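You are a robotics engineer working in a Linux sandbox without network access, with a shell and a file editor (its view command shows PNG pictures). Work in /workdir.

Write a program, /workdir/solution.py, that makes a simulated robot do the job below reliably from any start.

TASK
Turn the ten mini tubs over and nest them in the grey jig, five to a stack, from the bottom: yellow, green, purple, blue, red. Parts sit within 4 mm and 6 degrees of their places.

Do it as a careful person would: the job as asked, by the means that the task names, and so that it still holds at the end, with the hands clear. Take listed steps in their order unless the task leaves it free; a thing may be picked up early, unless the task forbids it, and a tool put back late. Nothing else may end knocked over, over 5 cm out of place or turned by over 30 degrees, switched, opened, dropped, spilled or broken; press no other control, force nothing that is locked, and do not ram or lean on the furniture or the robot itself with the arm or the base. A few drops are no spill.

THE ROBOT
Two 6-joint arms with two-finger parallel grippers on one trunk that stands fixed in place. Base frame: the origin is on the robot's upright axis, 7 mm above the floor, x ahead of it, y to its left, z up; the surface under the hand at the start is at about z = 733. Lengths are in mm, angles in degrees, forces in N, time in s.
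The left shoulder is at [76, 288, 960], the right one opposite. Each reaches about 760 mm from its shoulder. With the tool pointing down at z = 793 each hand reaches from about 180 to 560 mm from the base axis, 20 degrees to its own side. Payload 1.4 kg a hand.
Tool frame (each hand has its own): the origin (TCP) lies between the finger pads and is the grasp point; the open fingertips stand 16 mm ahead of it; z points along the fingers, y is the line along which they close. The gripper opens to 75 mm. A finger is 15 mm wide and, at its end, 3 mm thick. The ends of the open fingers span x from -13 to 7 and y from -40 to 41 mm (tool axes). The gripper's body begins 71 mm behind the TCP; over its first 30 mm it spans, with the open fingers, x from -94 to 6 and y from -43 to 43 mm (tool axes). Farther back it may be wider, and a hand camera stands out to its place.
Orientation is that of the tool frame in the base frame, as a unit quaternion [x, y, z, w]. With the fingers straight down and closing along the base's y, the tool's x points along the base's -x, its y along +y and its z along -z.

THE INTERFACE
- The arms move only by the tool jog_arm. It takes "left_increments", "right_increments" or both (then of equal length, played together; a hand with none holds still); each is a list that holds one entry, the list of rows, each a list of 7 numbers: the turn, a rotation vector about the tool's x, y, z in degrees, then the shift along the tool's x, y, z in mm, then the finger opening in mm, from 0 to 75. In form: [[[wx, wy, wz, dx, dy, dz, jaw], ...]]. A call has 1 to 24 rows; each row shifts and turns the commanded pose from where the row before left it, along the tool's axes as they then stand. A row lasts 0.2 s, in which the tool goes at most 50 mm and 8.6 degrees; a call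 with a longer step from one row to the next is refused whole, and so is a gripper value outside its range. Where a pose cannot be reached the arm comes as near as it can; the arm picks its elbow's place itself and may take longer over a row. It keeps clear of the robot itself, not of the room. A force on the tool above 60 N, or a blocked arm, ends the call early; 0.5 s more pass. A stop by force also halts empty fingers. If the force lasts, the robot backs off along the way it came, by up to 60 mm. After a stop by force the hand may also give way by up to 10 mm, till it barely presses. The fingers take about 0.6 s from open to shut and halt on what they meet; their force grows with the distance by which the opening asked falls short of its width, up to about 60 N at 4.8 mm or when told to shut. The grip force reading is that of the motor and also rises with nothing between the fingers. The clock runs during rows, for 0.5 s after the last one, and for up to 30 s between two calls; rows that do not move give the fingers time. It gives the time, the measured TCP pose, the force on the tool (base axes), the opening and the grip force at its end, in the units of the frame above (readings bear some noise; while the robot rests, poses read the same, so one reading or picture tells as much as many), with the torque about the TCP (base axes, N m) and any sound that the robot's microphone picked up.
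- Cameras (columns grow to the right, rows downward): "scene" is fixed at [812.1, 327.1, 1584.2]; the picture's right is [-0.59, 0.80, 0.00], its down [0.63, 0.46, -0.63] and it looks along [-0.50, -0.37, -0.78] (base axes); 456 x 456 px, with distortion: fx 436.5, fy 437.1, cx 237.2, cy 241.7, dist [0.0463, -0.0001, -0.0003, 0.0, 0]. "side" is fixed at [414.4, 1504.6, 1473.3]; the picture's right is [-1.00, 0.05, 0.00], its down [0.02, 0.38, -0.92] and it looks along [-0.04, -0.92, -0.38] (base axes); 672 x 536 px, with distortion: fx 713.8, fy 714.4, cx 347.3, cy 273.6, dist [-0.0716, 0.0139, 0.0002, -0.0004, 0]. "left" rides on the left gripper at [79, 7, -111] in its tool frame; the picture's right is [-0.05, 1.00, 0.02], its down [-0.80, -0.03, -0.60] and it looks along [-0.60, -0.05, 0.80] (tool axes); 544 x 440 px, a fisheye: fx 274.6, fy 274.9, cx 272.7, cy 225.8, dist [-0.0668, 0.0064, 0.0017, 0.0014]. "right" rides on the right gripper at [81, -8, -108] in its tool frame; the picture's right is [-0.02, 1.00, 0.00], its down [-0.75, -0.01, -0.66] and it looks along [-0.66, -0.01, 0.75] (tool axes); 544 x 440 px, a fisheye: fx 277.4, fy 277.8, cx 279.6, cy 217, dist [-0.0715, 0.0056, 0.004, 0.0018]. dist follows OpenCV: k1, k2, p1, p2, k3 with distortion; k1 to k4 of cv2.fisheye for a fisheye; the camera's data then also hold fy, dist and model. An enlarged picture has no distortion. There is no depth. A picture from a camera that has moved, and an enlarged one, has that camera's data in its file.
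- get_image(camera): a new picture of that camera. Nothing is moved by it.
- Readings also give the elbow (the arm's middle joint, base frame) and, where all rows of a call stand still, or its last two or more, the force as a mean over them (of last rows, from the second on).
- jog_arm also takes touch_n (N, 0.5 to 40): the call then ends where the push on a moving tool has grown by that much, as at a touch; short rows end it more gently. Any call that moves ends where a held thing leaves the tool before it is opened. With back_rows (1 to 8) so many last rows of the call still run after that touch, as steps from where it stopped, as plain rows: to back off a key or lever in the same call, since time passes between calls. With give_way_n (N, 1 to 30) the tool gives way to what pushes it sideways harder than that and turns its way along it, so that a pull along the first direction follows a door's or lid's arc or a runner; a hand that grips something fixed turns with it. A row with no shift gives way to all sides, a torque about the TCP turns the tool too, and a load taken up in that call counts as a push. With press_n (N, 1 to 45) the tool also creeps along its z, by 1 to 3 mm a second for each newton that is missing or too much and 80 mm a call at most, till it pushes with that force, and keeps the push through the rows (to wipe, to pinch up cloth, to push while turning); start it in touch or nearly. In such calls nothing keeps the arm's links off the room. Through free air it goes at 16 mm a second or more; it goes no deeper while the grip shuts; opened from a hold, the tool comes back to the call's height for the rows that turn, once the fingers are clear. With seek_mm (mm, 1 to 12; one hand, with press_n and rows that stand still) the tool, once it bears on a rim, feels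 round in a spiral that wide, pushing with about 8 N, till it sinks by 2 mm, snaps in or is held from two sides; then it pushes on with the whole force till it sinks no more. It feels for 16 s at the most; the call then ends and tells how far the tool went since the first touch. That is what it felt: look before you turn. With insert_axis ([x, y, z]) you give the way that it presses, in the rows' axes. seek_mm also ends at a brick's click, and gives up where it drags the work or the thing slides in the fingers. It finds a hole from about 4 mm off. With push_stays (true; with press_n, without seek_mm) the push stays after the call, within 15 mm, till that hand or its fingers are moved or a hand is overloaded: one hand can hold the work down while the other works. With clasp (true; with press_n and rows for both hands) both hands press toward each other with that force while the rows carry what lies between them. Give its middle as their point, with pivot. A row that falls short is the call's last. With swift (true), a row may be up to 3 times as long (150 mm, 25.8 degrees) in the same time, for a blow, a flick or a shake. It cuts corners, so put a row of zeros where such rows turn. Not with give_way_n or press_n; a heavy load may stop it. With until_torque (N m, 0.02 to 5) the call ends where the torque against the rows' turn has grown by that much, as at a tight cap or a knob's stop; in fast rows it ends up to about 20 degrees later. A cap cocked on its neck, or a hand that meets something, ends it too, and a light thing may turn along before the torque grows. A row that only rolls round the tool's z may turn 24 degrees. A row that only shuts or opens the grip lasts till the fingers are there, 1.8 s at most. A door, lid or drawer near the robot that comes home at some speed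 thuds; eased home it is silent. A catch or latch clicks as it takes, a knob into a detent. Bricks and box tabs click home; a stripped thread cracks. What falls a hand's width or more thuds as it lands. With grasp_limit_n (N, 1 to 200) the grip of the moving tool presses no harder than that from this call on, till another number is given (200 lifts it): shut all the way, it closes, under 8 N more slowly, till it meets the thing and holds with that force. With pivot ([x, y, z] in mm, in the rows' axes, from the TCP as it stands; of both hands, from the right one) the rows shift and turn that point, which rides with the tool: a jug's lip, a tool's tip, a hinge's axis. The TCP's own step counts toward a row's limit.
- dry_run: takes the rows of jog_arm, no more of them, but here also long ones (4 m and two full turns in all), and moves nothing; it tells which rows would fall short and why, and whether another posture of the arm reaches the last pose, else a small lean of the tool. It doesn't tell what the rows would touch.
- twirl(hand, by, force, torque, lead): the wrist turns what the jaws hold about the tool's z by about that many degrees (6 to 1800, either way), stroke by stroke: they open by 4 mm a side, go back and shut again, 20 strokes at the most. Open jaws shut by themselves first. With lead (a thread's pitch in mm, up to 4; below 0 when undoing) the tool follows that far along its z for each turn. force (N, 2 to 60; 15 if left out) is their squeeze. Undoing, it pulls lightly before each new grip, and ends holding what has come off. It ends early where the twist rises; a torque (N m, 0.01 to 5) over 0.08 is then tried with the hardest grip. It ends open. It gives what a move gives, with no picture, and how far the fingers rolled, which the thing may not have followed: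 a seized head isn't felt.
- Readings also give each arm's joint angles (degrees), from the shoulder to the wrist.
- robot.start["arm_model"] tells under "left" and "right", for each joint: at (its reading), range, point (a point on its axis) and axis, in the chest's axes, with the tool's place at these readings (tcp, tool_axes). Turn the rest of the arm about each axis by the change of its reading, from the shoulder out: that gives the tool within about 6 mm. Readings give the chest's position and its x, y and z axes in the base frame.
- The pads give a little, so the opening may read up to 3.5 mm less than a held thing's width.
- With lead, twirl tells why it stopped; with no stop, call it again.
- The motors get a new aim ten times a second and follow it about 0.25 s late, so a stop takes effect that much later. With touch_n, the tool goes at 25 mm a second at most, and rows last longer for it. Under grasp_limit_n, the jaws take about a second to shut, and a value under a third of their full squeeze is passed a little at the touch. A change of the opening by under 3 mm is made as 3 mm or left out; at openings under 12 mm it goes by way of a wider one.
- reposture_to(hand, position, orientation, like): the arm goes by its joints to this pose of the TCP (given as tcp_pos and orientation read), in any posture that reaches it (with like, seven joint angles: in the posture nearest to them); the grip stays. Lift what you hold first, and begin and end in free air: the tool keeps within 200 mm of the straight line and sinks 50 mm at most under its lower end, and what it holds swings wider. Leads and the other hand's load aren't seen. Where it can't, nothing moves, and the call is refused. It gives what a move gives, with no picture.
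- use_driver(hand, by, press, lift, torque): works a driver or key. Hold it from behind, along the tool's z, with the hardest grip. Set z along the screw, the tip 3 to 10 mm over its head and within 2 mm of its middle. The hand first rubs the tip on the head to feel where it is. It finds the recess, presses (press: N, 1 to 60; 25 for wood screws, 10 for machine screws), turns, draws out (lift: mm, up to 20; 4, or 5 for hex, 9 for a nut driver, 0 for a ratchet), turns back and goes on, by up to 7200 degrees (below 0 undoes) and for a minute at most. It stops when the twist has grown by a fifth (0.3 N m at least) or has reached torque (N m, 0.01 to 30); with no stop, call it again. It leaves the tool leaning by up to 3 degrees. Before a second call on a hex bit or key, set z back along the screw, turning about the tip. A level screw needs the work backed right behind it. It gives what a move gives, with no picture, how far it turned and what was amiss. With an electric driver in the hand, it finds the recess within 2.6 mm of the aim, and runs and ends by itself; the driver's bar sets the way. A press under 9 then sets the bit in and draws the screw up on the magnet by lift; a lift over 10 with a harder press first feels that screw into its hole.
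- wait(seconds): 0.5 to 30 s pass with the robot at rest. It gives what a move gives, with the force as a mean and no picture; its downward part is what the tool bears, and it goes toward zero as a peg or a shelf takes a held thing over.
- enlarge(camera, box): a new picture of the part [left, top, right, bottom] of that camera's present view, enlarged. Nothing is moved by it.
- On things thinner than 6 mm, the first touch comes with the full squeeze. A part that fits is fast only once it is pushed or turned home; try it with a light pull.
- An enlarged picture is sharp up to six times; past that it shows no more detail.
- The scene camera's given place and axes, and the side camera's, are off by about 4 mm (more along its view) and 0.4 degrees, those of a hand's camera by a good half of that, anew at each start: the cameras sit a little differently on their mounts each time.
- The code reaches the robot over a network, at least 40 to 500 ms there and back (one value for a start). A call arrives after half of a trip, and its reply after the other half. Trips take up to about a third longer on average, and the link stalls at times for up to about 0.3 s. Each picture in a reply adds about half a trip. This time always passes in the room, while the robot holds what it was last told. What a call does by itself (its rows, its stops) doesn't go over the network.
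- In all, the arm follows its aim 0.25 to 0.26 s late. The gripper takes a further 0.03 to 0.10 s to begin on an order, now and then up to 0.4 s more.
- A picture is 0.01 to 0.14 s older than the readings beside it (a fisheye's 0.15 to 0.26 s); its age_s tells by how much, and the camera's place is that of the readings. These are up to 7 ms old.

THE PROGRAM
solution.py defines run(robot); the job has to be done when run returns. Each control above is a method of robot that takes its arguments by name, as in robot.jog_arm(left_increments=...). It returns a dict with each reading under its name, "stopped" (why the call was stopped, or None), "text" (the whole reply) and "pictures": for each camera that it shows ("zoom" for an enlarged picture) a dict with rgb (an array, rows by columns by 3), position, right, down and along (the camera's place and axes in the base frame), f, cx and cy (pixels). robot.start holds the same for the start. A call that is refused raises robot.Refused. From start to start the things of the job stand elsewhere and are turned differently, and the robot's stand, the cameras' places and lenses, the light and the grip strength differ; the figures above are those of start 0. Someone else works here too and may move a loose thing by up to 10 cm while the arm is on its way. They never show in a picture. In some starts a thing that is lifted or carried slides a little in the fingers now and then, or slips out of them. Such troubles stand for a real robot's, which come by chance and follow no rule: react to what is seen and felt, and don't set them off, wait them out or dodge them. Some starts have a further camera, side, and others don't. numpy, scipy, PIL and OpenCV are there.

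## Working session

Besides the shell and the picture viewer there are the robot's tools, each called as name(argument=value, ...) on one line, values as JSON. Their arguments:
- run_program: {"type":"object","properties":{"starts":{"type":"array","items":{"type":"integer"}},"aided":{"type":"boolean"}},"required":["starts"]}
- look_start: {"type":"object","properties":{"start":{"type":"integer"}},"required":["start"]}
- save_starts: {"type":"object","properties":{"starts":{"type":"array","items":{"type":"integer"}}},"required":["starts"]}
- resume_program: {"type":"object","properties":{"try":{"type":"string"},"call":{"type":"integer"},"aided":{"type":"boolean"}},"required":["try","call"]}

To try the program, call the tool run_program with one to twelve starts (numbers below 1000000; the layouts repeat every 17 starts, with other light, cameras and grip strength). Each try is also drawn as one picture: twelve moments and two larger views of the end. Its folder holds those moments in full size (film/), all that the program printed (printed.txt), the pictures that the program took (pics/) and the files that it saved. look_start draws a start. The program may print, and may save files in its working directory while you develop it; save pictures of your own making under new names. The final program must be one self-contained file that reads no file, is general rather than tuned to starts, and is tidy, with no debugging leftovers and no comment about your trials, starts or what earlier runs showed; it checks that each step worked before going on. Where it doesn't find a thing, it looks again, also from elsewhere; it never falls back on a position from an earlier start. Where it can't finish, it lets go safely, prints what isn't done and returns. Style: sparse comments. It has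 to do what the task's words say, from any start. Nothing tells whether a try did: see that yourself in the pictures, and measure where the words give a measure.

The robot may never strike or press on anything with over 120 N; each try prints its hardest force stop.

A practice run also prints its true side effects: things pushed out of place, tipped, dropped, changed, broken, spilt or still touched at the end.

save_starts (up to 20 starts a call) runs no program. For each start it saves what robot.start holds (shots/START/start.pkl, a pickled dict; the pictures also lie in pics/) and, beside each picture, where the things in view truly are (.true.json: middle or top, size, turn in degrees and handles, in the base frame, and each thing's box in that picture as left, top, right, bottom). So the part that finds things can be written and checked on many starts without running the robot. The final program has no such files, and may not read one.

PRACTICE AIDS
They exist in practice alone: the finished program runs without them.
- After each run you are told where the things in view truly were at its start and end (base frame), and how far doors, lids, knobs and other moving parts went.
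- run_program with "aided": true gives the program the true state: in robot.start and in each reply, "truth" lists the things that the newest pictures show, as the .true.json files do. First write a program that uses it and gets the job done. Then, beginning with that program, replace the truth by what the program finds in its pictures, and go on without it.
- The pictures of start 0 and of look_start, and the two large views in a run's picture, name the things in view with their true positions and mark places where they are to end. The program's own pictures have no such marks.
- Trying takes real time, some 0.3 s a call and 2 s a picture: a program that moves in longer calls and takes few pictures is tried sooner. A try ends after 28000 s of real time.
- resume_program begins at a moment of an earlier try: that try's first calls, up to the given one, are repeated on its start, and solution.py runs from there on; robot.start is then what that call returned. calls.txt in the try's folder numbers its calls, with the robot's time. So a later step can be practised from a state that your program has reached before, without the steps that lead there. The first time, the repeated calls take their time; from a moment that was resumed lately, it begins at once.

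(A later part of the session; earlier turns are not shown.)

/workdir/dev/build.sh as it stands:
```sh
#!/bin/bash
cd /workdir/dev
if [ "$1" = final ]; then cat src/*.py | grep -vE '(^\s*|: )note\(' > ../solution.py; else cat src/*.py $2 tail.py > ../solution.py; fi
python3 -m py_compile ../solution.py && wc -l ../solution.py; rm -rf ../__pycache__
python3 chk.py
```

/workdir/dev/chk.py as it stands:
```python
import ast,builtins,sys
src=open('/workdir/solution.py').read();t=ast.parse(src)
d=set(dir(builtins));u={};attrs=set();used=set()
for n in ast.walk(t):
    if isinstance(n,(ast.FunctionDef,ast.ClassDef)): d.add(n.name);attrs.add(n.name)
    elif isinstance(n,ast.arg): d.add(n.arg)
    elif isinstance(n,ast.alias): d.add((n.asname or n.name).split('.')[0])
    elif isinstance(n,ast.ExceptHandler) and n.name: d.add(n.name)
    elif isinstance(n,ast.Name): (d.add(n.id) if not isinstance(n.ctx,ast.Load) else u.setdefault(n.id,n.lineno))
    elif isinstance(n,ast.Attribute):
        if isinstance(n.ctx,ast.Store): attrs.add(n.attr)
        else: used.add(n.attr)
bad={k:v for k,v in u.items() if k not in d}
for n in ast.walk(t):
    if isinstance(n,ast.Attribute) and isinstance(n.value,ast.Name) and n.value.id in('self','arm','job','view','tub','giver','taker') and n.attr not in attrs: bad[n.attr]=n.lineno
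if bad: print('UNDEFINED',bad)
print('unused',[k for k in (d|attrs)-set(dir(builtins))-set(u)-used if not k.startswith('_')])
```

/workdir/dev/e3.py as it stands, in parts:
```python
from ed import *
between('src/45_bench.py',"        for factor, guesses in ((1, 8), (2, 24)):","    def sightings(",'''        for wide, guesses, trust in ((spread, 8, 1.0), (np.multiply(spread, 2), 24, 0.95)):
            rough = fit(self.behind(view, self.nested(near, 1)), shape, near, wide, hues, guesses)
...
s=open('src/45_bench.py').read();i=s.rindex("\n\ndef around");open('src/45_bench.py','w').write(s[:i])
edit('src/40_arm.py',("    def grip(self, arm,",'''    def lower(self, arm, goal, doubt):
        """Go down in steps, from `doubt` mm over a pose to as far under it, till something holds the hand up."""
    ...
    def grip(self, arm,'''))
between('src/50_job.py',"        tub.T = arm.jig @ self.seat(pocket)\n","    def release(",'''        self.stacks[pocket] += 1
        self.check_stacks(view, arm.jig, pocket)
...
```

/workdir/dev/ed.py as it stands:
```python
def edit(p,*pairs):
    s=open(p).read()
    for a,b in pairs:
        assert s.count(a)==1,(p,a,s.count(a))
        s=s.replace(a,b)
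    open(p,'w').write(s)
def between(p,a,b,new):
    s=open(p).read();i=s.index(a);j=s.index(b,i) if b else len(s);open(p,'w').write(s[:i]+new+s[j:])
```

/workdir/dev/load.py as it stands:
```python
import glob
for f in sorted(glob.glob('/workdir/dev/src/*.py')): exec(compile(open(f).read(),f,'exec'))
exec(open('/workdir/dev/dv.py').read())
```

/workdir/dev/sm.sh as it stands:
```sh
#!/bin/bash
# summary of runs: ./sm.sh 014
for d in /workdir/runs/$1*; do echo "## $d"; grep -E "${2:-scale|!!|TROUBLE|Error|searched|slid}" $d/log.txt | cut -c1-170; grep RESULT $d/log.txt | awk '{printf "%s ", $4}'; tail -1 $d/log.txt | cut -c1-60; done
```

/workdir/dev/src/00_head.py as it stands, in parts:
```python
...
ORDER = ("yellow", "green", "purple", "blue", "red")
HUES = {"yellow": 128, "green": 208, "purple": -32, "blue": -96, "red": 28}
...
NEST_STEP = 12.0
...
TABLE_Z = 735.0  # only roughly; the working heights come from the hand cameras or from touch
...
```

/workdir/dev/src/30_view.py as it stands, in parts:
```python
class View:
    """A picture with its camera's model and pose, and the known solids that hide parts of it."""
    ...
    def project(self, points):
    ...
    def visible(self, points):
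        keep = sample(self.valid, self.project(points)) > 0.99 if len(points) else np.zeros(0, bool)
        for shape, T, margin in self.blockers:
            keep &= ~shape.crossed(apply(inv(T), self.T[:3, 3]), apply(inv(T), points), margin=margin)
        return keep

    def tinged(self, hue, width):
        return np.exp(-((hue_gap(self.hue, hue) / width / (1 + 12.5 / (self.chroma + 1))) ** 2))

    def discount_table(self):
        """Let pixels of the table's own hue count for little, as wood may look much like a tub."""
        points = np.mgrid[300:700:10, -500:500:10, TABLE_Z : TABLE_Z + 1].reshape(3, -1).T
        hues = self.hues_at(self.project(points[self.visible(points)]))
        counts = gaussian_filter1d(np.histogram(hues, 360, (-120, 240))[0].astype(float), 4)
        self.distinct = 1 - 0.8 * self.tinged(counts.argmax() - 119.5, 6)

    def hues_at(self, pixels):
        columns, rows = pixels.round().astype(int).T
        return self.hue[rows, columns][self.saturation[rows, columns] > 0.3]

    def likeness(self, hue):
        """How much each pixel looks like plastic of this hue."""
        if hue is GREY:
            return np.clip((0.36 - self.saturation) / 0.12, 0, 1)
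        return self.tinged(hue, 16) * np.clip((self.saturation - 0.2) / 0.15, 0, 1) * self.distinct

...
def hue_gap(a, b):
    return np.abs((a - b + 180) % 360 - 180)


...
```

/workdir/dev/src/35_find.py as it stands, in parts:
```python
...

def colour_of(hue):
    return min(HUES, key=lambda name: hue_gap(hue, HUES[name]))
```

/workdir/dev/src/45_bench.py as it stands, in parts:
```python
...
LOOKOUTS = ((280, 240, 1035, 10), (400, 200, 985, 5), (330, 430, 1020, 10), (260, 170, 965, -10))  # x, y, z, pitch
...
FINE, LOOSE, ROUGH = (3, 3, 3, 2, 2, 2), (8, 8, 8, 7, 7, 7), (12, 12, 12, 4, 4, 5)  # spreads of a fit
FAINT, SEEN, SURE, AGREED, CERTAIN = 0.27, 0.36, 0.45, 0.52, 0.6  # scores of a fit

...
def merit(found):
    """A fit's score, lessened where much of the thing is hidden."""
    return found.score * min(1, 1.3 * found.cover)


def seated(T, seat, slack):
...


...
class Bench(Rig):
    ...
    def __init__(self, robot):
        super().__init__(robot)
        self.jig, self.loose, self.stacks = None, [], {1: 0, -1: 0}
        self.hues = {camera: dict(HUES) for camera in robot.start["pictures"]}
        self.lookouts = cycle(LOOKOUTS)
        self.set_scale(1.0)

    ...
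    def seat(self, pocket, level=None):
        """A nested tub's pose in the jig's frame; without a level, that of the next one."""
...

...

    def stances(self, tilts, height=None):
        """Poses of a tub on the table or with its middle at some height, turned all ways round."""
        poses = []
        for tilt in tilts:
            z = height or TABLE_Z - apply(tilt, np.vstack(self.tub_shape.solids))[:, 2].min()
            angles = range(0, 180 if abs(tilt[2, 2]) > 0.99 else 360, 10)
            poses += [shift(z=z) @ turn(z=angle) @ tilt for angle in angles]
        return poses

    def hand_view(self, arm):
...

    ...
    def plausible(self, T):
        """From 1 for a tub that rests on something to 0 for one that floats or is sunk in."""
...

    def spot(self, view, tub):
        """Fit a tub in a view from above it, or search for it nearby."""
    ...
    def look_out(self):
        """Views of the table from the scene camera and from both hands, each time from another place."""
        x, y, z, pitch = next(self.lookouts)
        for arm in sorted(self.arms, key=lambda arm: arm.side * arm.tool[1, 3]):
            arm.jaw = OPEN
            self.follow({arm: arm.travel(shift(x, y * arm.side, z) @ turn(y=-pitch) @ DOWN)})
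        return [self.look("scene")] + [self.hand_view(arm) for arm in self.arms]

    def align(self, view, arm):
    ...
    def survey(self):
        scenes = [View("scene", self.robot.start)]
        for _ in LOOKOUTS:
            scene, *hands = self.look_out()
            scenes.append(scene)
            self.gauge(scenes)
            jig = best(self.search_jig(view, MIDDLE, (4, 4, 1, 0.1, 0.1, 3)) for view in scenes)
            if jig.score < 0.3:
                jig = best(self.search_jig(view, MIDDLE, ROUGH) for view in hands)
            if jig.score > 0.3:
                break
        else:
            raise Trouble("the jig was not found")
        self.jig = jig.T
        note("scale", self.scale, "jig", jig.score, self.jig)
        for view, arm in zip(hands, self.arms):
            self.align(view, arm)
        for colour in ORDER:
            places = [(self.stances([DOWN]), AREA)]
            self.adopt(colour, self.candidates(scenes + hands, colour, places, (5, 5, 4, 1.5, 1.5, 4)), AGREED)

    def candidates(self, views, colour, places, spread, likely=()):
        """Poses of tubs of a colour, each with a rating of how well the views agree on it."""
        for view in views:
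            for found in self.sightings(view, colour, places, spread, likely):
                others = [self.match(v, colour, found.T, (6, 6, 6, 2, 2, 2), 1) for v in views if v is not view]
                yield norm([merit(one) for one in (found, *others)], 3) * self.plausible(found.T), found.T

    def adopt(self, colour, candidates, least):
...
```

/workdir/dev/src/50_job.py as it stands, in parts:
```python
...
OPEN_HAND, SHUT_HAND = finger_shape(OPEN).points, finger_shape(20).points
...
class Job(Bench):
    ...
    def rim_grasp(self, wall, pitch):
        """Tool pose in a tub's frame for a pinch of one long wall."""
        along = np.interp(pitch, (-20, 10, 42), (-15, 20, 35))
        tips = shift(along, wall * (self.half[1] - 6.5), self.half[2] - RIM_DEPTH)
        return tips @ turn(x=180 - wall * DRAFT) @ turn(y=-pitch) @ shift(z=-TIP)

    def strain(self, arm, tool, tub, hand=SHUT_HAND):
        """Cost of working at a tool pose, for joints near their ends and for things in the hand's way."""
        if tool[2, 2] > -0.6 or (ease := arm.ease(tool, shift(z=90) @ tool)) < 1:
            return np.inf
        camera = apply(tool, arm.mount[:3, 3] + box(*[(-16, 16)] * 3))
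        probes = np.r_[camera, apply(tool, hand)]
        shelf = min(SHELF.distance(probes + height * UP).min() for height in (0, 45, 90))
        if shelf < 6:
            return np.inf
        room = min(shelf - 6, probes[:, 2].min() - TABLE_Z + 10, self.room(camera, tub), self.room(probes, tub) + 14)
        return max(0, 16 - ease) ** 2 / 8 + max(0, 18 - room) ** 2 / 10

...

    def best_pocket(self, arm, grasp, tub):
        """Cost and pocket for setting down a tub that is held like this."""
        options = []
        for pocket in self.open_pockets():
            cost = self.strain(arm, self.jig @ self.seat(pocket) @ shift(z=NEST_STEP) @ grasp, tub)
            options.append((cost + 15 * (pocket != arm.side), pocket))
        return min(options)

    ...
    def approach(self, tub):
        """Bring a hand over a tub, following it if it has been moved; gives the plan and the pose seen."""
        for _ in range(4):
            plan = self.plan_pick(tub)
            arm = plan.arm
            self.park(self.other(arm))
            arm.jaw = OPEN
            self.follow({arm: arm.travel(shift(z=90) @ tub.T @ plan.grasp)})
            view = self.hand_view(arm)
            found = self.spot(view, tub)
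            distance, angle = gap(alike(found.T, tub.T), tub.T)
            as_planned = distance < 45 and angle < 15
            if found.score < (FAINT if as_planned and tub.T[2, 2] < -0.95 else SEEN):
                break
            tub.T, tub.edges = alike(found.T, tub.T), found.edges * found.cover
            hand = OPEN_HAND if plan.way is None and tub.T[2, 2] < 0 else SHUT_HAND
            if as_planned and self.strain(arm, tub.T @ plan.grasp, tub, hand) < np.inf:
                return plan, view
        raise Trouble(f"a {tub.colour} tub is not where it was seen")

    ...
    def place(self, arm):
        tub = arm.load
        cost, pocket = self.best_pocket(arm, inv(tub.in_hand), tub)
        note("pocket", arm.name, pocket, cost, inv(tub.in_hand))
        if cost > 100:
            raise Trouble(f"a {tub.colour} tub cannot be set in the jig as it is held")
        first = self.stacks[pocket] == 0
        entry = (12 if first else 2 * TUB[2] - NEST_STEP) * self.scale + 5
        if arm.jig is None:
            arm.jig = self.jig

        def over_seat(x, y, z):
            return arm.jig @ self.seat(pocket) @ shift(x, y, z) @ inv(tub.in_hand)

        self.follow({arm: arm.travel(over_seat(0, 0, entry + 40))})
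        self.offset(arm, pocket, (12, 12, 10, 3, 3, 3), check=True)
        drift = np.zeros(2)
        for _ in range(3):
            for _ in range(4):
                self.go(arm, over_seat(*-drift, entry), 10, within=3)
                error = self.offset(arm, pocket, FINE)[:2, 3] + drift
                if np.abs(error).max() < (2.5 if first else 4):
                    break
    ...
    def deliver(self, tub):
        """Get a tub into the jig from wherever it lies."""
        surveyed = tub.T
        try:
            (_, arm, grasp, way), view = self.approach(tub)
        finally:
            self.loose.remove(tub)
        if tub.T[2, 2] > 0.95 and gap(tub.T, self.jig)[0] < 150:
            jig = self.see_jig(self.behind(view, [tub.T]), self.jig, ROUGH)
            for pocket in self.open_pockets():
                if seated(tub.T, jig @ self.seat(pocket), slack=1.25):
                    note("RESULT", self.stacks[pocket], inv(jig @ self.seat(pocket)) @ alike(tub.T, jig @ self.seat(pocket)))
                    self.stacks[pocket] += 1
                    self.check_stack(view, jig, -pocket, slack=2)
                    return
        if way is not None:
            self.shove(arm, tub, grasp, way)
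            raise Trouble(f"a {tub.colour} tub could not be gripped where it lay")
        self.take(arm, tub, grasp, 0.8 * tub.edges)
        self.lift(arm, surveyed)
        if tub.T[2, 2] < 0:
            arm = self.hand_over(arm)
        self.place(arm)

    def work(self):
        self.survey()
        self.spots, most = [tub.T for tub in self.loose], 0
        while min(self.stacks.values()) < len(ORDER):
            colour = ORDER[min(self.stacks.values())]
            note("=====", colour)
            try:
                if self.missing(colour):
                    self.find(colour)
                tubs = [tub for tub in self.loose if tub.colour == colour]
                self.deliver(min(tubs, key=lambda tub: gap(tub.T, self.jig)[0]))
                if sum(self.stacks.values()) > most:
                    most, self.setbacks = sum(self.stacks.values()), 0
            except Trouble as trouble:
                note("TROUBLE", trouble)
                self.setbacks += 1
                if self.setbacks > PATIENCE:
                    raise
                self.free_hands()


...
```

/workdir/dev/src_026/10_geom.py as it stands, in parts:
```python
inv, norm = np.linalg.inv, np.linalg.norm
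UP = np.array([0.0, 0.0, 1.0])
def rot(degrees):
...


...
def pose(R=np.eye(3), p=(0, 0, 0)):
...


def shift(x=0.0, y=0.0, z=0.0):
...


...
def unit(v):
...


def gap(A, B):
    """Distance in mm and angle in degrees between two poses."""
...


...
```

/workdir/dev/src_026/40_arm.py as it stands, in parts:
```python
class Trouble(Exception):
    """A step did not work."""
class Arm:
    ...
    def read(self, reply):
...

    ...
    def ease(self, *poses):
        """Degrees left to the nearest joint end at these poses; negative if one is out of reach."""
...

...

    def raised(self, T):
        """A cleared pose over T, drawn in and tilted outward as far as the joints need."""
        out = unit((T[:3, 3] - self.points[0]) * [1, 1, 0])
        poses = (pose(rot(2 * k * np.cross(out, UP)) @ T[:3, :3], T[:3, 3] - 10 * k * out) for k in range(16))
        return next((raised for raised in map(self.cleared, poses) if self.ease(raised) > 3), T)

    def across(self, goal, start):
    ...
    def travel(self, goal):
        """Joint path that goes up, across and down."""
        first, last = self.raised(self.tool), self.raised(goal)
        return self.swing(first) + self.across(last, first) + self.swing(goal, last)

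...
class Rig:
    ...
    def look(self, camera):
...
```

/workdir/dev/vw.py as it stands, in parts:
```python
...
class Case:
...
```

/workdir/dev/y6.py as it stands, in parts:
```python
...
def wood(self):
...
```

```bash
cd /workdir/dev; cat > e.py <<'E'
from ed import *
between('src/30_view.py','    def discount_table(self):','    def likeness(self','''    def hues_at(self, pixels):
        columns, rows = pixels.round().astype(int).T
        return self.hue[rows, columns][self.saturation[rows, columns] > 0.3]

''')
edit('src/35_find.py',('def colour_of(hue):','''def table_hue(view):
    """The hue of the table, unless it is too pale to matter."""
    points = np.mgrid[300:700:10, -500:500:10, TABLE_Z : TABLE_Z + 1].reshape(3, -1).T
    pixels = view.project(points[view.visible(points)])
    hues, choices = view.hues_at(pixels), np.arange(-120, 240)
    shares = np.exp(-((hue_gap(choices[:, None], hues) / 10) ** 2)).sum(1) / len(pixels)
    return choices[shares.argmax()] if shares.max() > 0.15 else None


def colour_of(hue):'''))
edit('src/45_bench.py',
('''        self.lookouts = cycle(LOOKOUTS)
''','''        self.wood, self.misses, self.lookouts = {}, [], cycle(LOOKOUTS)
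'''),
('''    def stances(self''','''    def against_table(self, view):
        """Let pixels of the table's own hue count for little, as wood may look much like a tub."""
        if view.camera not in self.wood:
            self.wood[view.camera] = table_hue(view)
        if self.wood[view.camera] is not None:
            view.distinct = 1 - 0.8 * view.tinged(self.wood[view.camera], 6)
        return view

    def stances(self'''),
('''        return [self.look("scene")] + [self.hand_view(arm) for arm in self.arms]
''','''        return [self.against_table(view) for view in (self.look("scene"), *map(self.hand_view, self.arms))]
'''),
('''[View("scene", self.robot.start)]''','''[self.against_table(View("scene", self.robot.start))]'''),
('''                yield norm([merit(one) for one in (found, *others)], 3) * self.plausible(found.T), found.T
''','''                doubt = 0.85 ** sum(gap(found.T, T)[0] < 50 for T in self.misses)
                yield norm([merit(one) for one in (found, *others)], 3) * self.plausible(found.T) * doubt, found.T
'''),
("0.45, 0.52, 0.6","0.45, 0.5, 0.6"),
)
edit('src/40_arm.py',
('''    def raised(self, T):
        """A cleared pose over T, drawn in and tilted outward as far as the joints need."""
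        out = unit((T[:3, 3] - self.points[0]) * [1, 1, 0])
        poses = (pose(rot(2 * k * np.cross(out, UP)) @ T[:3, :3], T[:3, 3] - 10 * k * out) for k in range(16))
        return next((raised for raised in map(self.cleared, poses) if self.ease(raised) > 3), T)
''','''    def eased(self, T, adjust=copy):
        """An adjusted pose near T, drawn in and tilted outward as far as the joints need."""
        out = unit((T[:3, 3] - self.points[0]) * [1, 1, 0])
        poses = (pose(rot(2 * k * np.cross(out, UP)) @ T[:3, :3], T[:3, 3] - 10 * k * out) for k in range(16))
        return next((near for near in map(adjust, poses) if self.ease(near) > 3), T)
'''),
("self.raised(self.tool), self.raised(goal)","self.eased(self.tool, self.cleared), self.eased(goal, self.cleared)"))
edit('src/50_job.py',
("np.interp(pitch, (-20, 10, 42), (-15, 20, 35))","np.interp(pitch, (-20, 10, 27, 42), (-15, 20, 28, self.half[0] - 38))  # clear of the end wall"),
("def strain(self, arm, tool, tub, hand=SHUT_HAND):","def strain(self, arm, tool, tub, hand=SHUT_HAND, rise=90):"),
("arm.ease(tool, shift(z=90) @ tool)","arm.ease(tool, shift(z=rise) @ tool)"),
("def best_pocket(self, arm, grasp, tub):","def best_pocket(self, arm, grasp, tub, rise=90):"),
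("shift(z=NEST_STEP) @ grasp, tub)","shift(z=NEST_STEP) @ grasp, tub, rise=rise)"),
("self.best_pocket(arm, inv(tub.in_hand), tub)","self.best_pocket(arm, inv(tub.in_hand), tub, 45)"),
("arm.travel(over_seat(0, 0, entry + 40))","arm.travel(arm.eased(over_seat(0, 0, entry + 40)))"),
('''            view = self.hand_view(arm)
            found = self.spot(view, tub)''','''            view = self.against_table(self.hand_view(arm))
            found = self.spot(view, tub)'''),
('''        raise Trouble(f"a {tub.colour} tub is not where it was seen")''','''        self.misses.append(tub.T)
        raise Trouble(f"a {tub.colour} tub is not where it was seen")'''),
('''                    return
        if way is not None:''','''                    return
            level = ORDER.index(tub.colour)
            if any(seated(tub.T, jig @ self.seat(p, level), slack=3) for p in self.stacks if self.stacks[p] > level):
                self.misses.append(surveyed)
                raise Trouble(f"a {tub.colour} tub was not found")
        if way is not None:'''),
("most, self.setbacks = sum(self.stacks.values()), 0","most, self.setbacks, self.misses = sum(self.stacks.values()), 0, []"),
)
E
python3 e.py; grep -n raised src/* *.py | head; cat > y7.py <<'E'
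exec(open('vw.py').read())
import os
out=[]
for d in sorted(glob.glob('/workdir/runs/02[0-7]*')):
    if not os.path.exists(d+'/rec.pkl'): continue
    C=Case(d.split('/')[-1]);R=C.R;row=[]
    for view in [View('scene',R.start)]+[C.view(c) for c in sorted(R.file)[1:3]]:
        points = np.mgrid[300:700:10, -500:500:10, TABLE_Z : TABLE_Z + 1].reshape(3, -1).T
        pixels = view.project(points[view.visible(points)])
        hues, choices = view.hues_at(pixels), np.arange(-120, 240)
        shares = np.exp(-((hue_gap(choices[:, None], hues) / 10) ** 2)).sum(1) / len(pixels)
        h=choices[shares.argmax()]
        row.append(f'{h} {shares.max():.2f}/{shares[hue_gap(choices,h)>35].max():.2f}')
    print(d[-8:],' | '.join(row))
E
python3 y7.py | sort -u -k1,1
```

```text
e.py:41:('''    def raised(self, T):
e.py:45:        return next((raised for raised in map(self.cleared, poses) if self.ease(raised) > 3), T)
e.py:52:("self.raised(self.tool), self.raised(goal)","self.eased(self.tool, self.cleared), self.eased(goal, self.cleared)"))
_start10 106 0.41/0.06 | 101 0.39/0.10 | 109 0.50/0.06
_start13 74 0.35/0.05 | 81 0.42/0.09 | 90 0.44/0.10
_start16 71 0.27/0.06 | 69 0.26/0.12 | 68 0.35/0.12
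_start18 110 0.42/0.07 | 104 0.38/0.09 | 108 0.36/0.09
_start21 88 0.32/0.04 | 98 0.50/0.05 | 111 0.49/0.07
_start23 47 0.23/0.05 | 48 0.38/0.08 | 54 0.43/0.08
_start24 71 0.44/0.07 | 86 0.39/0.10 | 83 0.39/0.09
_start25 82 0.40/0.04 | 91 0.47/0.08 | 78 0.41/0.08
_start29 75 0.37/0.05 | 74 0.39/0.09 | 75 0.41/0.07
_start34 67 0.49/0.04 | 62 0.51/0.07 | 61 0.51/0.06
_start36 103 0.39/0.06 | 111 0.33/0.09 | 114 0.40/0.07
_start37 51 0.34/0.06 | 63 0.36/0.09 | 59 0.40/0.11
_start38 51 0.36/0.07 | 52 0.49/0.06 | 55 0.39/0.08
_start40 117 0.41/0.04 | 107 0.38/0.08 | 124 0.44/0.06
_start42 96 0.39/0.05 | 103 0.51/0.08 | 96 0.45/0.07
_start45 72 0.28/0.06 | 76 0.33/0.08 | 76 0.31/0.10
_start48 77 0.37/0.05 | 99 0.47/0.08 | 76 0.41/0.08
_start49 78 0.28/0.06 | 76 0.37/0.07 | 88 0.35/0.09
start100 103 0.30/0.05 | 92 0.42/0.08 | 89 0.36/0.08
start101 82 0.32/0.06 | 89 0.28/0.12 | 90 0.35/0.13
start102 110 0.53/0.04 | 116 0.58/0.06 | 105 0.57/0.05
start103 39 0.35/0.06 | 69 0.35/0.09 | 53 0.30/0.09
start104 62 0.39/0.06 | 70 0.33/0.09 | 62 0.37/0.08
start105 91 0.32/0.07 | 91 0.35/0.08 | 81 0.40/0.10
start106 82 0.33/0.06 | 74 0.50/0.06 | 75 0.42/0.08
start107 70 0.35/0.06 | 62 0.37/0.09 | 54 0.33/0.09
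start108 74 0.32/0.05 | 75 0.37/0.09 | 82 0.44/0.08
start109 69 0.43/0.06 | 91 0.44/0.09 | 87 0.39/0.08
start110 84 0.35/0.07 | 102 0.52/0.08 | 123 0.51/0.06
start111 64 0.42/0.05 | 92 0.50/0.07 | 77 0.42/0.08
start112 87 0.37/0.05 | 73 0.37/0.10 | 76 0.47/0.07
start113 66 0.40/0.06 | 70 0.34/0.07 | 60 0.32/0.10
start115 77 0.23/0.06 | 86 0.42/0.08 | 85 0.48/0.08
start118 125 0.37/0.07 | 109 0.33/0.11 | 129 0.40/0.11
start119 116 0.46/0.04 | 94 0.57/0.08 | 110 0.56/0.05
start125 60 0.31/0.05 | 55 0.35/0.08 | 43 0.39/0.07
start130 100 0.32/0.07 | 137 0.36/0.08 | 116 0.32/0.10
start131 99 0.42/0.05 | 105 0.44/0.08 | 106 0.50/0.07
start132 88 0.37/0.04 | 101 0.42/0.07 | 94 0.47/0.06
start133 86 0.30/0.03 | 74 0.43/0.08 | 71 0.34/0.07
start134 70 0.38/0.06 | 77 0.38/0.07 | 84 0.35/0.08
start135 95 0.24/0.05 | 92 0.30/0.12 | 108 0.37/0.09
start137 73 0.22/0.06 | 89 0.34/0.08 | 77 0.33/0.09
start138 97 0.40/0.06 | 93 0.34/0.09 | 96 0.39/0.07
start205 120 0.41/0.06 | 122 0.41/0.08 | 113 0.38/0.09
start213 94 0.43/0.05 | 101 0.48/0.07 | 98 0.42/0.08
```

```bash
cd /workdir/dev; cat > y8.py <<'E'
exec(open('vw.py').read())
import os,collections
H=collections.defaultdict(list)
for d in sorted(glob.glob('/workdir/runs/02[0-7]*')):
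    if not os.path.exists(d+'/rec.pkl'): continue
    for f in pickle.load(open(d+'/rec.pkl','rb'))['fits']:
        if f['kind']=='tub' and f['score'][0]>0.45: H[colour_of(f['hue'][0])].append((float(f['hue'][0]),d[-7:]))
for c,v in H.items():
    v.sort();print(c,HUES[c],np.percentile([x[0] for x in v],[0,1,10,50,90,99,100]).round(),v[0][1],v[-1][1])
E
python3 y8.py; ./build.sh
```

```text
yellow 128 [103. 110. 117. 129. 139. 144. 161.] tart107 tart130
green 208 [198. 202. 206. 212. 218. 222. 224.] tart131 tart213
purple -32 [-40. -36. -29. -22. -15.  -9.  -7.] tart130 tart135
blue -96 [-102. -100.  -98.  -94.  -90.  -87.  -86.] tart119 tart113
red 28 [11. 13. 20. 32. 43. 49. 52.] start49 start10
1407 ../solution.py
unused []
```

run_program(starts=[205,213,38,130])

```text
start 205: the program ran to its end; ended at 700 s after 296 calls; force stops 0; side effects: none; picture: runs/029_start205/film.png
truly, at the start (base frame, mm): 
truly, at the end (base frame, mm): mini tub middle [559.0, -81.0, 782.0], turned -2.0 degrees; mini tub middle [566.0, 50.0, 782.0], turned -3.0 degrees; mini tub middle [566.0, 50.0, 795.0], turned 177.0 degrees; mini tub middle [559.0, -81.0, 795.0], turned -2.0 degrees; mini tub middle [559.0, -81.0, 807.0], turned -2.0 degrees; mini tub middle [566.0, 50.0, 807.0], turned -3.0 degrees; mini tub middle [566.0, 50.0, 820.0], turned -3.0 degrees; mini tub middle [559.0, -81.0, 820.0], turned -2.0 degrees; mini tub middle [559.0, -81.0, 833.0], turned -2.0 degrees; mini tub middle [566.0, 50.0, 832.0], turned -3.0 degrees

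start 213: the program ran to its end; ended at 720 s after 321 calls; force stops 0; side effects: none; picture: runs/029_start213/film.png
truly, at the start (base frame, mm): 
truly, at the end (base frame, mm): mini tub middle [522.0, 58.0, 774.0], turned 13.0 degrees; mini tub middle [496.0, 176.0, 774.0], turned 13.0 degrees; mini tub middle [496.0, 176.0, 785.0], turned -167.0 degrees; mini tub middle [522.0, 58.0, 785.0], turned 13.0 degrees; mini tub middle [522.0, 58.0, 796.0], turned 13.0 degrees; mini tub middle [496.0, 176.0, 797.0], turned 13.0 degrees; mini tub middle [496.0, 176.0, 808.0], turned 13.0 degrees; mini tub middle [522.0, 58.0, 806.0], turned 13.0 degrees; mini tub middle [496.0, 176.0, 819.0], turned -167.0 degrees; mini tub middle [522.0, 58.0, 818.0], turned 13.0 degrees

start 38: the program ran to its end; ended at 731 s after 318 calls; force stops 0; side effects: none; picture: runs/029_start38/film.png
truly, at the start (base frame, mm): mini tub middle [459.0, 199.0, 757.0], turned -16.0 degrees; mini tub middle [460.0, -316.0, 757.0], turned -10.0 degrees; mini tub middle [243.0, -46.0, 757.0], turned -87.0 degrees; mini tub middle [255.0, 382.0, 757.0], turned -18.0 degrees; mini tub middle [286.0, 243.0, 757.0], turned 13.0 degrees; mini tub middle [389.0, -176.0, 757.0], turned -1.0 degrees; mini tub middle [241.0, -195.0, 757.0], turned -3.0 degrees; mini tub middle [484.0, 363.0, 757.0], turned -9.0 degrees; mini tub middle [238.0, 105.0, 757.0], turned -95.0 degrees; mini tub middle [285.0, -375.0, 757.0], turned -24.0 degrees; leaflet middle [661.0, -13.0, 873.0], turned -94.0 degrees
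truly, at the end (base frame, mm): mini tub middle [390.0, -55.0, 763.0], turned -4.0 degrees; mini tub middle [398.0, 68.0, 763.0], turned -4.0 degrees; mini tub middle [398.0, 68.0, 774.0], turned 176.0 degrees; mini tub middle [390.0, -55.0, 774.0], turned -4.0 degrees; mini tub middle [390.0, -55.0, 786.0], turned -4.0 degrees; mini tub middle [398.0, 68.0, 786.0], turned -4.0 degrees; mini tub middle [398.0, 68.0, 797.0], turned -4.0 degrees; mini tub middle [390.0, -55.0, 798.0], turned -4.0 degrees; mini tub middle [390.0, -55.0, 810.0], turned -4.0 degrees; mini tub middle [398.0, 68.0, 809.0], turned -4.0 degrees

start 130: the program ran to its end; ended at 670 s after 296 calls; force stops 0; side effects: none; picture: runs/029_start130/film.png
truly, at the start (base frame, mm): 
truly, at the end (base frame, mm): mini tub middle [477.0, -134.0, 771.0], turned -10.0 degrees; mini tub middle [500.0, -5.0, 771.0], turned -10.0 degrees; mini tub middle [500.0, -5.0, 783.0], turned 170.0 degrees; mini tub middle [477.0, -134.0, 783.0], turned -10.0 degrees; mini tub middle [477.0, -134.0, 795.0], turned -10.0 degrees; mini tub middle [500.0, -5.0, 795.0], turned -10.0 degrees; mini tub middle [500.0, -5.0, 808.0], turned -10.0 degrees; mini tub middle [477.0, -134.0, 808.0], turned -10.0 degrees; mini tub middle [477.0, -134.0, 820.0], turned -10.0 degrees; mini tub middle [500.0, -5.0, 820.0], turned -10.0 degrees
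```

```bash
cd /workdir/dev; ./sm.sh 029; sed -i 's/02\[0-7\]/029/' y4.py; python3 y4.py; grep -h pocket ../runs/029_start{213,38}/log.txt | cut -c1-90; grep -h -E "RESULT" ../runs/029_start213/log.txt
```

```text
## /workdir/runs/029_start130
  5 t6 scale 1.036 jig 0.474 [482.1 -92.4 740.0][-0.0 -0.0 -10.0]
 57 t137 slid [-3.3 -1.8 -1.5][-1.0 0.2 1.5]
 91 t201 slid [-3.4 -0.6 -1.3][-0.6 0.2 -0.3]
148 t317 slid [-7.8 0.8 -3.1][0.3 0.5 -1.3]
175 t374 slid [-2.6 1.3 -2.0][0.9 -0.3 0.7]
0 0 1 1 2 2 3 3 4 4 295 t664 top 4 [-1.2 0.4 -0.4][0.4 0.2 -0.0]
## /workdir/runs/029_start205
  5 t6 scale 1.038 jig 0.511 [568.5 -28.0 740.6][-0.0 0.0 -3.0]
 37 t99 searched 0.445 0.405 [650.2 -332.1 769.9][-177.0 26.1 0.9]
117 t272 slid [-3.6 1.2 -1.0][0.8 0.2 -0.8]
0 0 1 1 2 2 3 3 4 4 295 t691 top 4 [0.1 -0.3 -0.1][0.0 -0.2 0.7]
## /workdir/runs/029_start213
  5 t5 scale 0.938 jig 0.491 [515.1 122.6 741.6][0.1 -0.0 12.4]
 33 t90 slid [8.9 2.4 -12.0][0.2 -6.8 -0.5]
 37 t95 slid [1.0 1.1 2.2][3.6 -0.7 0.4]
 62 t150 !! jog_arm ['heard: thud', 'stopped in row 20 (left hand): the held thing left the tool; the commanded pose is now the measured one']
 64 t151 TROUBLE stopped in row 20 (left hand): the held thing left the tool; the commanded pose is now the measured one
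227 t513 slid [-3.5 0.3 -1.2][-0.0 0.3 -0.8]
0 0 1 1 2 2 3 3 4 4 320 t714 top 4 [0.5 0.5 0.3][0.6 -0.4 1.0]
## /workdir/runs/029_start38
  5 t5 scale 0.96 jig 0.51 [392.4 3.1 739.5][0.0 -0.0 -3.7]
 60 t145 slid [-3.9 0.8 -1.0][-0.4 0.7 -1.7]
 80 t190 TROUBLE a green tub could not be gripped where it lay
224 t503 slid [-4.1 -0.7 -0.7][-0.4 0.7 -0.1]
0 0 1 1 2 2 3 3 4 4 317 t725 top 4 [-0.3 0.1 0.1][0.1 -0.2 -0.3]
20.0 9 [ 0.07 -0.66  1.26 -0.21  0.27  0.16] [1.5  1.81 0.96 0.88 0.22 0.62]
27.0 7 [-0.09 -1.4   1.04 -0.1   0.21  0.49] [1.39 0.96 1.16 0.31 0.29 1.17]
34.0 8 [ 0.35  1.09 -0.09  0.03  0.14 -0.14] [1.87 0.94 0.95 0.77 0.4  1.27]
42.0 16 [ 0.39  0.59  0.78 -0.09  0.42 -0.15] [1.06 1.55 0.75 0.47 0.49 1.57]
[[42.    1.04  2.6   4.    0.4  -0.4  -0.2  -0.6   1.17]
 [42.    1.04  0.8   2.8   1.   -0.4   1.4   0.3   0.72]
 [42.    1.04  0.8  -0.2   1.2  -0.5   0.2   2.4   0.55]
 [42.    1.04 -0.9   0.9   2.3   1.3   0.3   1.8   1.75]
 [42.    1.04  0.4   1.6   1.6   0.    0.3   0.6   0.91]
 [42.    1.04 -1.3   1.5   1.1  -0.    0.3  -2.1   0.57]
 [42.    1.04 -0.1   1.6   0.8   0.    0.3  -2.5   0.46]
 [42.    1.04  0.7   1.2   0.4  -0.4   0.5   0.6   0.22]
 [42.    0.94  1.    0.1   0.   -0.8   0.8  -2.3   0.03]
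 [42.    0.94  0.7  -0.5   0.4   0.1  -0.1  -0.6   1.09]
 [42.    0.94  1.7   0.5   0.9   0.5   0.6  -1.7   1.5 ]
 [42.    0.94  0.1   0.6  -0.2   0.2   0.   -2.3   0.86]
 [42.    0.94 -1.2   0.    1.7  -0.2   1.6   1.3  16.24]
 [42.    0.96 -1.   -2.7   0.4  -0.2   0.6   0.7   0.67]
 [42.    0.96  0.5  -0.5   1.2  -0.5   0.3   0.3   1.1 ]
 [42.    0.96  1.5  -1.4  -0.8  -0.2  -0.2   1.7   0.29]]
 27 t79 pocket right -1 0.0341 [33.8 -35.5 17.8][-156.8 -10.6 59.4]
 61 t144 pocket left 1 0 [29.9 36.0 20.9][165.5 -2.8 -28.6]
 82 t211 pocket left 1 0 [25.6 -37.7 21.5][-166.2 -0.9 14.5]
112 t273 pocket left 1 0.415 [28.1 35.8 19.6][165.4 -2.9 -29.1]
141 t332 pocket right -1 1.086 [33.3 -35.7 17.5][-156.8 -7.5 60.4]
171 t393 pocket left 1 0.44 [30.2 36.1 19.4][165.0 -2.8 -28.4]
198 t451 pocket right -1 1.495 [32.8 -35.9 17.5][-157.7 -9.0 59.9]
225 t508 pocket left 1 0.947 [35.0 35.7 18.5][163.3 -6.0 -39.5]
253 t568 pocket right -1 0.856 [34.9 -35.7 18.2][-157.3 -9.9 60.8]
284 t634 pocket left 1 0 [33.7 36.4 22.8][166.6 -3.4 -29.2]
312 t697 pocket left -1 16.24 [35.2 35.6 17.2][157.9 -8.8 -58.4]
 25 t77 pocket right -1 0 [37.3 -35.6 20.2][-163.0 -5.8 38.9]
 58 t139 pocket left 1 0 [34.8 38.3 21.1][163.0 -6.0 -39.4]
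109 t252 pocket left 1 0.651 [28.1 37.6 19.2][164.5 -3.3 -28.5]
138 t314 pocket right -1 0.669 [35.4 -35.3 18.3][-156.6 -6.0 59.0]
165 t373 pocket left 1 1.665 [34.6 37.6 17.8][163.5 -7.7 -39.6]
195 t438 pocket right -1 0.62 [36.2 -35.8 19.2][-161.0 -8.1 49.9]
222 t498 pocket left 1 1.096 [34.7 37.6 17.8][157.2 -7.0 -60.0]
249 t560 pocket right -1 0.324 [36.5 -35.7 20.8][-162.6 -4.0 38.3]
281 t637 pocket right -1 0.0162 [30.6 -36.6 22.3][-165.8 -4.3 29.7]
309 t703 pocket left 1 0.286 [34.7 37.8 19.3][157.0 -9.1 -60.9]
 42 t102 RESULT 0 [1.2 -0.7 0.8][0.7 0.5 -0.5]
 91 t226 RESULT 0 [1.7 -1.1 1.1][0.1 -0.1 -0.1]
120 t288 RESULT 1 [-1.4 -1.3 -1.6][0.0 0.5 -1.3]
151 t351 RESULT 1 [-2.0 1.1 -1.0][-0.1 0.7 1.3]
179 t409 RESULT 2 [-0.1 -0.9 0.2][0.2 0.3 -0.7]
206 t467 RESULT 2 [0.4 1.1 0.2][0.5 -0.2 0.4]
234 t526 RESULT 3 [-1.5 -0.9 -1.1][0.7 0.2 -0.0]
263 t588 RESULT 3 [0.1 0.7 0.6][0.7 -0.2 0.5]
292 t652 RESULT 4 [-0.6 -0.9 -0.7][0.6 0.2 0.1]
320 t714 RESULT 4 [-0.2 0.9 -0.2][0.5 0.2 -0.1]
```

```bash
cd /workdir/dev; sed -i 's/^HUES = .*/HUES = {"yellow": 132, "green": 213, "purple": -24, "blue": -95, "red": 30}/' src/00_head.py; ./build.sh; rm -rf src_030; cp -r src src_030
```

```text
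1407 ../solution.py
unused []
```

run_program(starts=[216,217,218,219,220,221,222,223,224,225,226,227])

```text
start 216: the program ran to its end; ended at 667 s after 310 calls; force stops 0; side effects: none; picture: runs/030_start216/film.png
truly, at the start (base frame, mm): 
truly, at the end (base frame, mm): mini tub middle [492.0, -60.0, 770.0], turned 11.0 degrees; mini tub middle [470.0, 61.0, 770.0], turned 11.0 degrees; mini tub middle [470.0, 61.0, 782.0], turned -169.0 degrees; mini tub middle [492.0, -60.0, 782.0], turned 11.0 degrees; mini tub middle [492.0, -60.0, 793.0], turned 11.0 degrees; mini tub middle [470.0, 61.0, 794.0], turned 11.0 degrees; mini tub middle [470.0, 61.0, 805.0], turned 11.0 degrees; mini tub middle [492.0, -60.0, 805.0], turned 11.0 degrees; mini tub middle [492.0, -60.0, 817.0], turned 11.0 degrees; mini tub middle [470.0, 61.0, 817.0], turned 11.0 degrees

start 217: the program ran to its end; ended at 704 s after 314 calls; force stops 0; side effects: none; picture: runs/030_start217/film.png
truly, at the start (base frame, mm): 
truly, at the end (base frame, mm): mini tub middle [433.0, 39.0, 778.0], turned 9.0 degrees; mini tub middle [413.0, 169.0, 778.0], turned 8.0 degrees; mini tub middle [413.0, 169.0, 790.0], turned -172.0 degrees; mini tub middle [433.0, 39.0, 790.0], turned 9.0 degrees; mini tub middle [433.0, 39.0, 802.0], turned 9.0 degrees; mini tub middle [413.0, 169.0, 802.0], turned 8.0 degrees; mini tub middle [413.0, 169.0, 815.0], turned 8.0 degrees; mini tub middle [433.0, 39.0, 815.0], turned 9.0 degrees; mini tub middle [433.0, 39.0, 827.0], turned 9.0 degrees; mini tub middle [413.0, 169.0, 827.0], turned 8.0 degrees

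start 218: the program ran to its end; ended at 682 s after 300 calls; force stops 0; side effects: none; picture: runs/030_start218/film.png
truly, at the start (base frame, mm): 
truly, at the end (base frame, mm): mini tub middle [443.0, -145.0, 770.0], turned -14.0 degrees; mini tub middle [472.0, -28.0, 770.0], turned -14.0 degrees; mini tub middle [472.0, -28.0, 782.0], turned 166.0 degrees; mini tub middle [443.0, -145.0, 782.0], turned -14.0 degrees; mini tub middle [443.0, -145.0, 793.0], turned -14.0 degrees; mini tub middle [472.0, -28.0, 793.0], turned -14.0 degrees; mini tub middle [472.0, -28.0, 805.0], turned -14.0 degrees; mini tub middle [443.0, -145.0, 804.0], turned -14.0 degrees; mini tub middle [443.0, -145.0, 816.0], turned 166.0 degrees; mini tub middle [472.0, -28.0, 816.0], turned -14.0 degrees

start 219: the program ran to its end; ended at 687 s after 316 calls; force stops 0; side effects: none; picture: runs/030_start219/film.png
truly, at the start (base frame, mm): 
truly, at the end (base frame, mm): mini tub middle [561.0, -6.0, 774.0], turned 10.0 degrees; mini tub middle [538.0, 120.0, 774.0], turned 11.0 degrees; mini tub middle [538.0, 120.0, 786.0], turned 11.0 degrees; mini tub middle [561.0, -6.0, 786.0], turned 10.0 degrees; mini tub middle [561.0, -6.0, 798.0], turned 10.0 degrees; mini tub middle [538.0, 120.0, 798.0], turned 11.0 degrees; mini tub middle [538.0, 120.0, 810.0], turned 11.0 degrees; mini tub middle [561.0, -6.0, 811.0], turned 10.0 degrees; mini tub middle [561.0, -6.0, 823.0], turned 10.0 degrees; mini tub middle [538.0, 120.0, 823.0], turned 11.0 degrees

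start 220: the program ran to its end; ended at 756 s after 326 calls; force stops 0; side effects: none; picture: runs/030_start220/film.png
truly, at the start (base frame, mm): 
truly, at the end (base frame, mm): mini tub middle [416.0, -61.0, 777.0], turned -8.0 degrees; mini tub middle [435.0, 75.0, 777.0], turned -9.0 degrees; mini tub middle [435.0, 75.0, 790.0], turned 171.0 degrees; mini tub middle [416.0, -61.0, 790.0], turned -8.0 degrees; mini tub middle [416.0, -61.0, 804.0], turned -8.0 degrees; mini tub middle [435.0, 75.0, 804.0], turned -9.0 degrees; mini tub middle [435.0, 75.0, 817.0], turned -9.0 degrees; mini tub middle [416.0, -61.0, 817.0], turned -8.0 degrees; mini tub middle [416.0, -61.0, 830.0], turned -8.0 degrees; mini tub middle [435.0, 75.0, 830.0], turned -9.0 degrees

start 221: the program ran to its end; ended at 831 s after 317 calls; force stops 0; side effects: none; picture: runs/030_start221/film.png
truly, at the start (base frame, mm): 
truly, at the end (base frame, mm): mini tub middle [399.0, -142.0, 767.0], turned -6.0 degrees; mini tub middle [414.0, -18.0, 767.0], turned -7.0 degrees; mini tub middle [414.0, -18.0, 779.0], turned 173.0 degrees; mini tub middle [399.0, -142.0, 779.0], turned -6.0 degrees; mini tub middle [399.0, -142.0, 791.0], turned -6.0 degrees; mini tub middle [414.0, -18.0, 791.0], turned -7.0 degrees; mini tub middle [414.0, -18.0, 803.0], turned -7.0 degrees; mini tub middle [399.0, -142.0, 803.0], turned -6.0 degrees; mini tub middle [399.0, -142.0, 815.0], turned -6.0 degrees; mini tub middle [414.0, -18.0, 815.0], turned -7.0 degrees

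start 222: the program ran to its end; ended at 673 s after 309 calls; force stops 0; side effects: none; picture: runs/030_start222/film.png
truly, at the start (base frame, mm): 
truly, at the end (base frame, mm): mini tub middle [560.0, -81.0, 782.0], turned -2.0 degrees; mini tub middle [567.0, 50.0, 782.0], turned -3.0 degrees; mini tub middle [567.0, 50.0, 795.0], turned 177.0 degrees; mini tub middle [560.0, -81.0, 795.0], turned -2.0 degrees; mini tub middle [560.0, -81.0, 807.0], turned -2.0 degrees; mini tub middle [567.0, 50.0, 807.0], turned -3.0 degrees; mini tub middle [567.0, 50.0, 820.0], turned -3.0 degrees; mini tub middle [560.0, -81.0, 820.0], turned -2.0 degrees; mini tub middle [560.0, -81.0, 832.0], turned -2.0 degrees; mini tub middle [567.0, 50.0, 832.0], turned -3.0 degrees

start 223: the program ran to its end; ended at 772 s after 324 calls; force stops 0; side effects: none; picture: runs/030_start223/film.png
truly, at the start (base frame, mm): 
truly, at the end (base frame, mm): mini tub middle [558.0, -172.0, 777.0], turned -11.0 degrees; mini tub middle [584.0, -49.0, 777.0], turned -12.0 degrees; mini tub middle [584.0, -49.0, 789.0], turned 168.0 degrees; mini tub middle [558.0, -172.0, 789.0], turned -11.0 degrees; mini tub middle [558.0, -172.0, 801.0], turned -11.0 degrees; mini tub middle [584.0, -49.0, 801.0], turned -12.0 degrees; mini tub middle [584.0, -49.0, 813.0], turned -12.0 degrees; mini tub middle [558.0, -172.0, 813.0], turned -11.0 degrees; mini tub middle [558.0, -172.0, 825.0], turned 169.0 degrees; mini tub middle [584.0, -49.0, 825.0], turned -12.0 degrees

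start 224: the program ran to its end; ended at 837 s after 326 calls; force stops 0; side effects: none; picture: runs/030_start224/film.png
truly, at the start (base frame, mm): 
truly, at the end (base frame, mm): mini tub middle [550.0, -34.0, 774.0], turned 1.0 degrees; mini tub middle [550.0, 94.0, 774.0], turned 0.0 degrees; mini tub middle [550.0, 94.0, 786.0], turned 180.0 degrees; mini tub middle [550.0, -34.0, 786.0], turned 1.0 degrees; mini tub middle [550.0, -34.0, 798.0], turned 1.0 degrees; mini tub middle [550.0, 94.0, 798.0], turned 0.0 degrees; mini tub middle [550.0, 94.0, 810.0], turned 0.0 degrees; mini tub middle [550.0, -34.0, 810.0], turned 1.0 degrees; mini tub middle [550.0, -34.0, 823.0], turned -179.0 degrees; mini tub middle [550.0, 94.0, 822.0], turned 0.0 degrees

start 225: the program ran to its end; ended at 840 s after 342 calls; force stops 0; side effects: none; picture: runs/030_start225/film.png
truly, at the start (base frame, mm): mini tub middle [459.0, 198.0, 757.0], turned -16.0 degrees; mini tub middle [460.0, -316.0, 757.0], turned -10.0 degrees; mini tub middle [243.0, -46.0, 757.0], turned -87.0 degrees; mini tub middle [255.0, 382.0, 757.0], turned -18.0 degrees; mini tub middle [286.0, 243.0, 757.0], turned 13.0 degrees; mini tub middle [389.0, -176.0, 757.0], turned -1.0 degrees; mini tub middle [241.0, -195.0, 757.0], turned -3.0 degrees; mini tub middle [484.0, 363.0, 757.0], turned -9.0 degrees; mini tub middle [238.0, 105.0, 757.0], turned -95.0 degrees; mini tub middle [285.0, -375.0, 757.0], turned -24.0 degrees; leaflet middle [661.0, -13.0, 873.0], turned -94.0 degrees
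truly, at the end (base frame, mm): mini tub middle [390.0, -55.0, 763.0], turned -4.0 degrees; mini tub middle [399.0, 67.0, 763.0], turned -5.0 degrees; mini tub middle [399.0, 67.0, 774.0], turned 175.0 degrees; mini tub middle [390.0, -55.0, 774.0], turned -4.0 degrees; mini tub middle [390.0, -55.0, 786.0], turned -4.0 degrees; mini tub middle [399.0, 67.0, 786.0], turned -5.0 degrees; mini tub middle [399.0, 67.0, 798.0], turned -5.0 degrees; mini tub middle [390.0, -55.0, 798.0], turned -4.0 degrees; mini tub middle [390.0, -55.0, 810.0], turned -4.0 degrees; mini tub middle [399.0, 67.0, 809.0], turned -5.0 degrees

start 226: the program ran to its end; ended at 717 s after 298 calls; force stops 0; side effects: none; picture: runs/030_start226/film.png
truly, at the start (base frame, mm): 
truly, at the end (base frame, mm): mini tub middle [508.0, 10.0, 785.0], turned 10.0 degrees; mini tub middle [483.0, 140.0, 785.0], turned 10.0 degrees; mini tub middle [483.0, 140.0, 797.0], turned -170.0 degrees; mini tub middle [508.0, 10.0, 797.0], turned 10.0 degrees; mini tub middle [508.0, 10.0, 810.0], turned 10.0 degrees; mini tub middle [483.0, 140.0, 810.0], turned 10.0 degrees; mini tub middle [483.0, 140.0, 822.0], turned 10.0 degrees; mini tub middle [508.0, 10.0, 822.0], turned 10.0 degrees; mini tub middle [508.0, 10.0, 835.0], turned 10.0 degrees; mini tub middle [483.0, 140.0, 835.0], turned 10.0 degrees

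start 227: the program ran to its end; ended at 696 s after 288 calls; force stops 0; side effects: none; picture: runs/030_start227/film.png
truly, at the start (base frame, mm): mini tub middle [437.0, 274.0, 762.0], turned 27.0 degrees; mini tub middle [571.0, -267.0, 762.0], turned 0.0 degrees; mini tub middle [284.0, -69.0, 762.0], turned -76.0 degrees; mini tub middle [224.0, 370.0, 762.0], turned 12.0 degrees; mini tub middle [236.0, 254.0, 762.0], turned 20.0 degrees; mini tub middle [520.0, -140.0, 762.0], turned 16.0 degrees; mini tub middle [329.0, -214.0, 762.0], turned 10.0 degrees; mini tub middle [452.0, 409.0, 762.0], turned 24.0 degrees; mini tub middle [245.0, 101.0, 762.0], turned -60.0 degrees; mini tub middle [359.0, -379.0, 762.0], turned 39.0 degrees; leaflet middle [716.0, 68.0, 864.0], turned -72.0 degrees
truly, at the end (base frame, mm): mini tub middle [434.0, -22.0, 768.0], turned 11.0 degrees; mini tub middle [410.0, 113.0, 768.0], turned 11.0 degrees; mini tub middle [410.0, 113.0, 781.0], turned -169.0 degrees; mini tub middle [434.0, -22.0, 781.0], turned 11.0 degrees; mini tub middle [434.0, -22.0, 794.0], turned 11.0 degrees; mini tub middle [410.0, 113.0, 794.0], turned 11.0 degrees; mini tub middle [410.0, 113.0, 807.0], turned 11.0 degrees; mini tub middle [434.0, -22.0, 807.0], turned 11.0 degrees; mini tub middle [434.0, -22.0, 821.0], turned 11.0 degrees; mini tub middle [410.0, 113.0, 821.0], turned 11.0 degrees
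```

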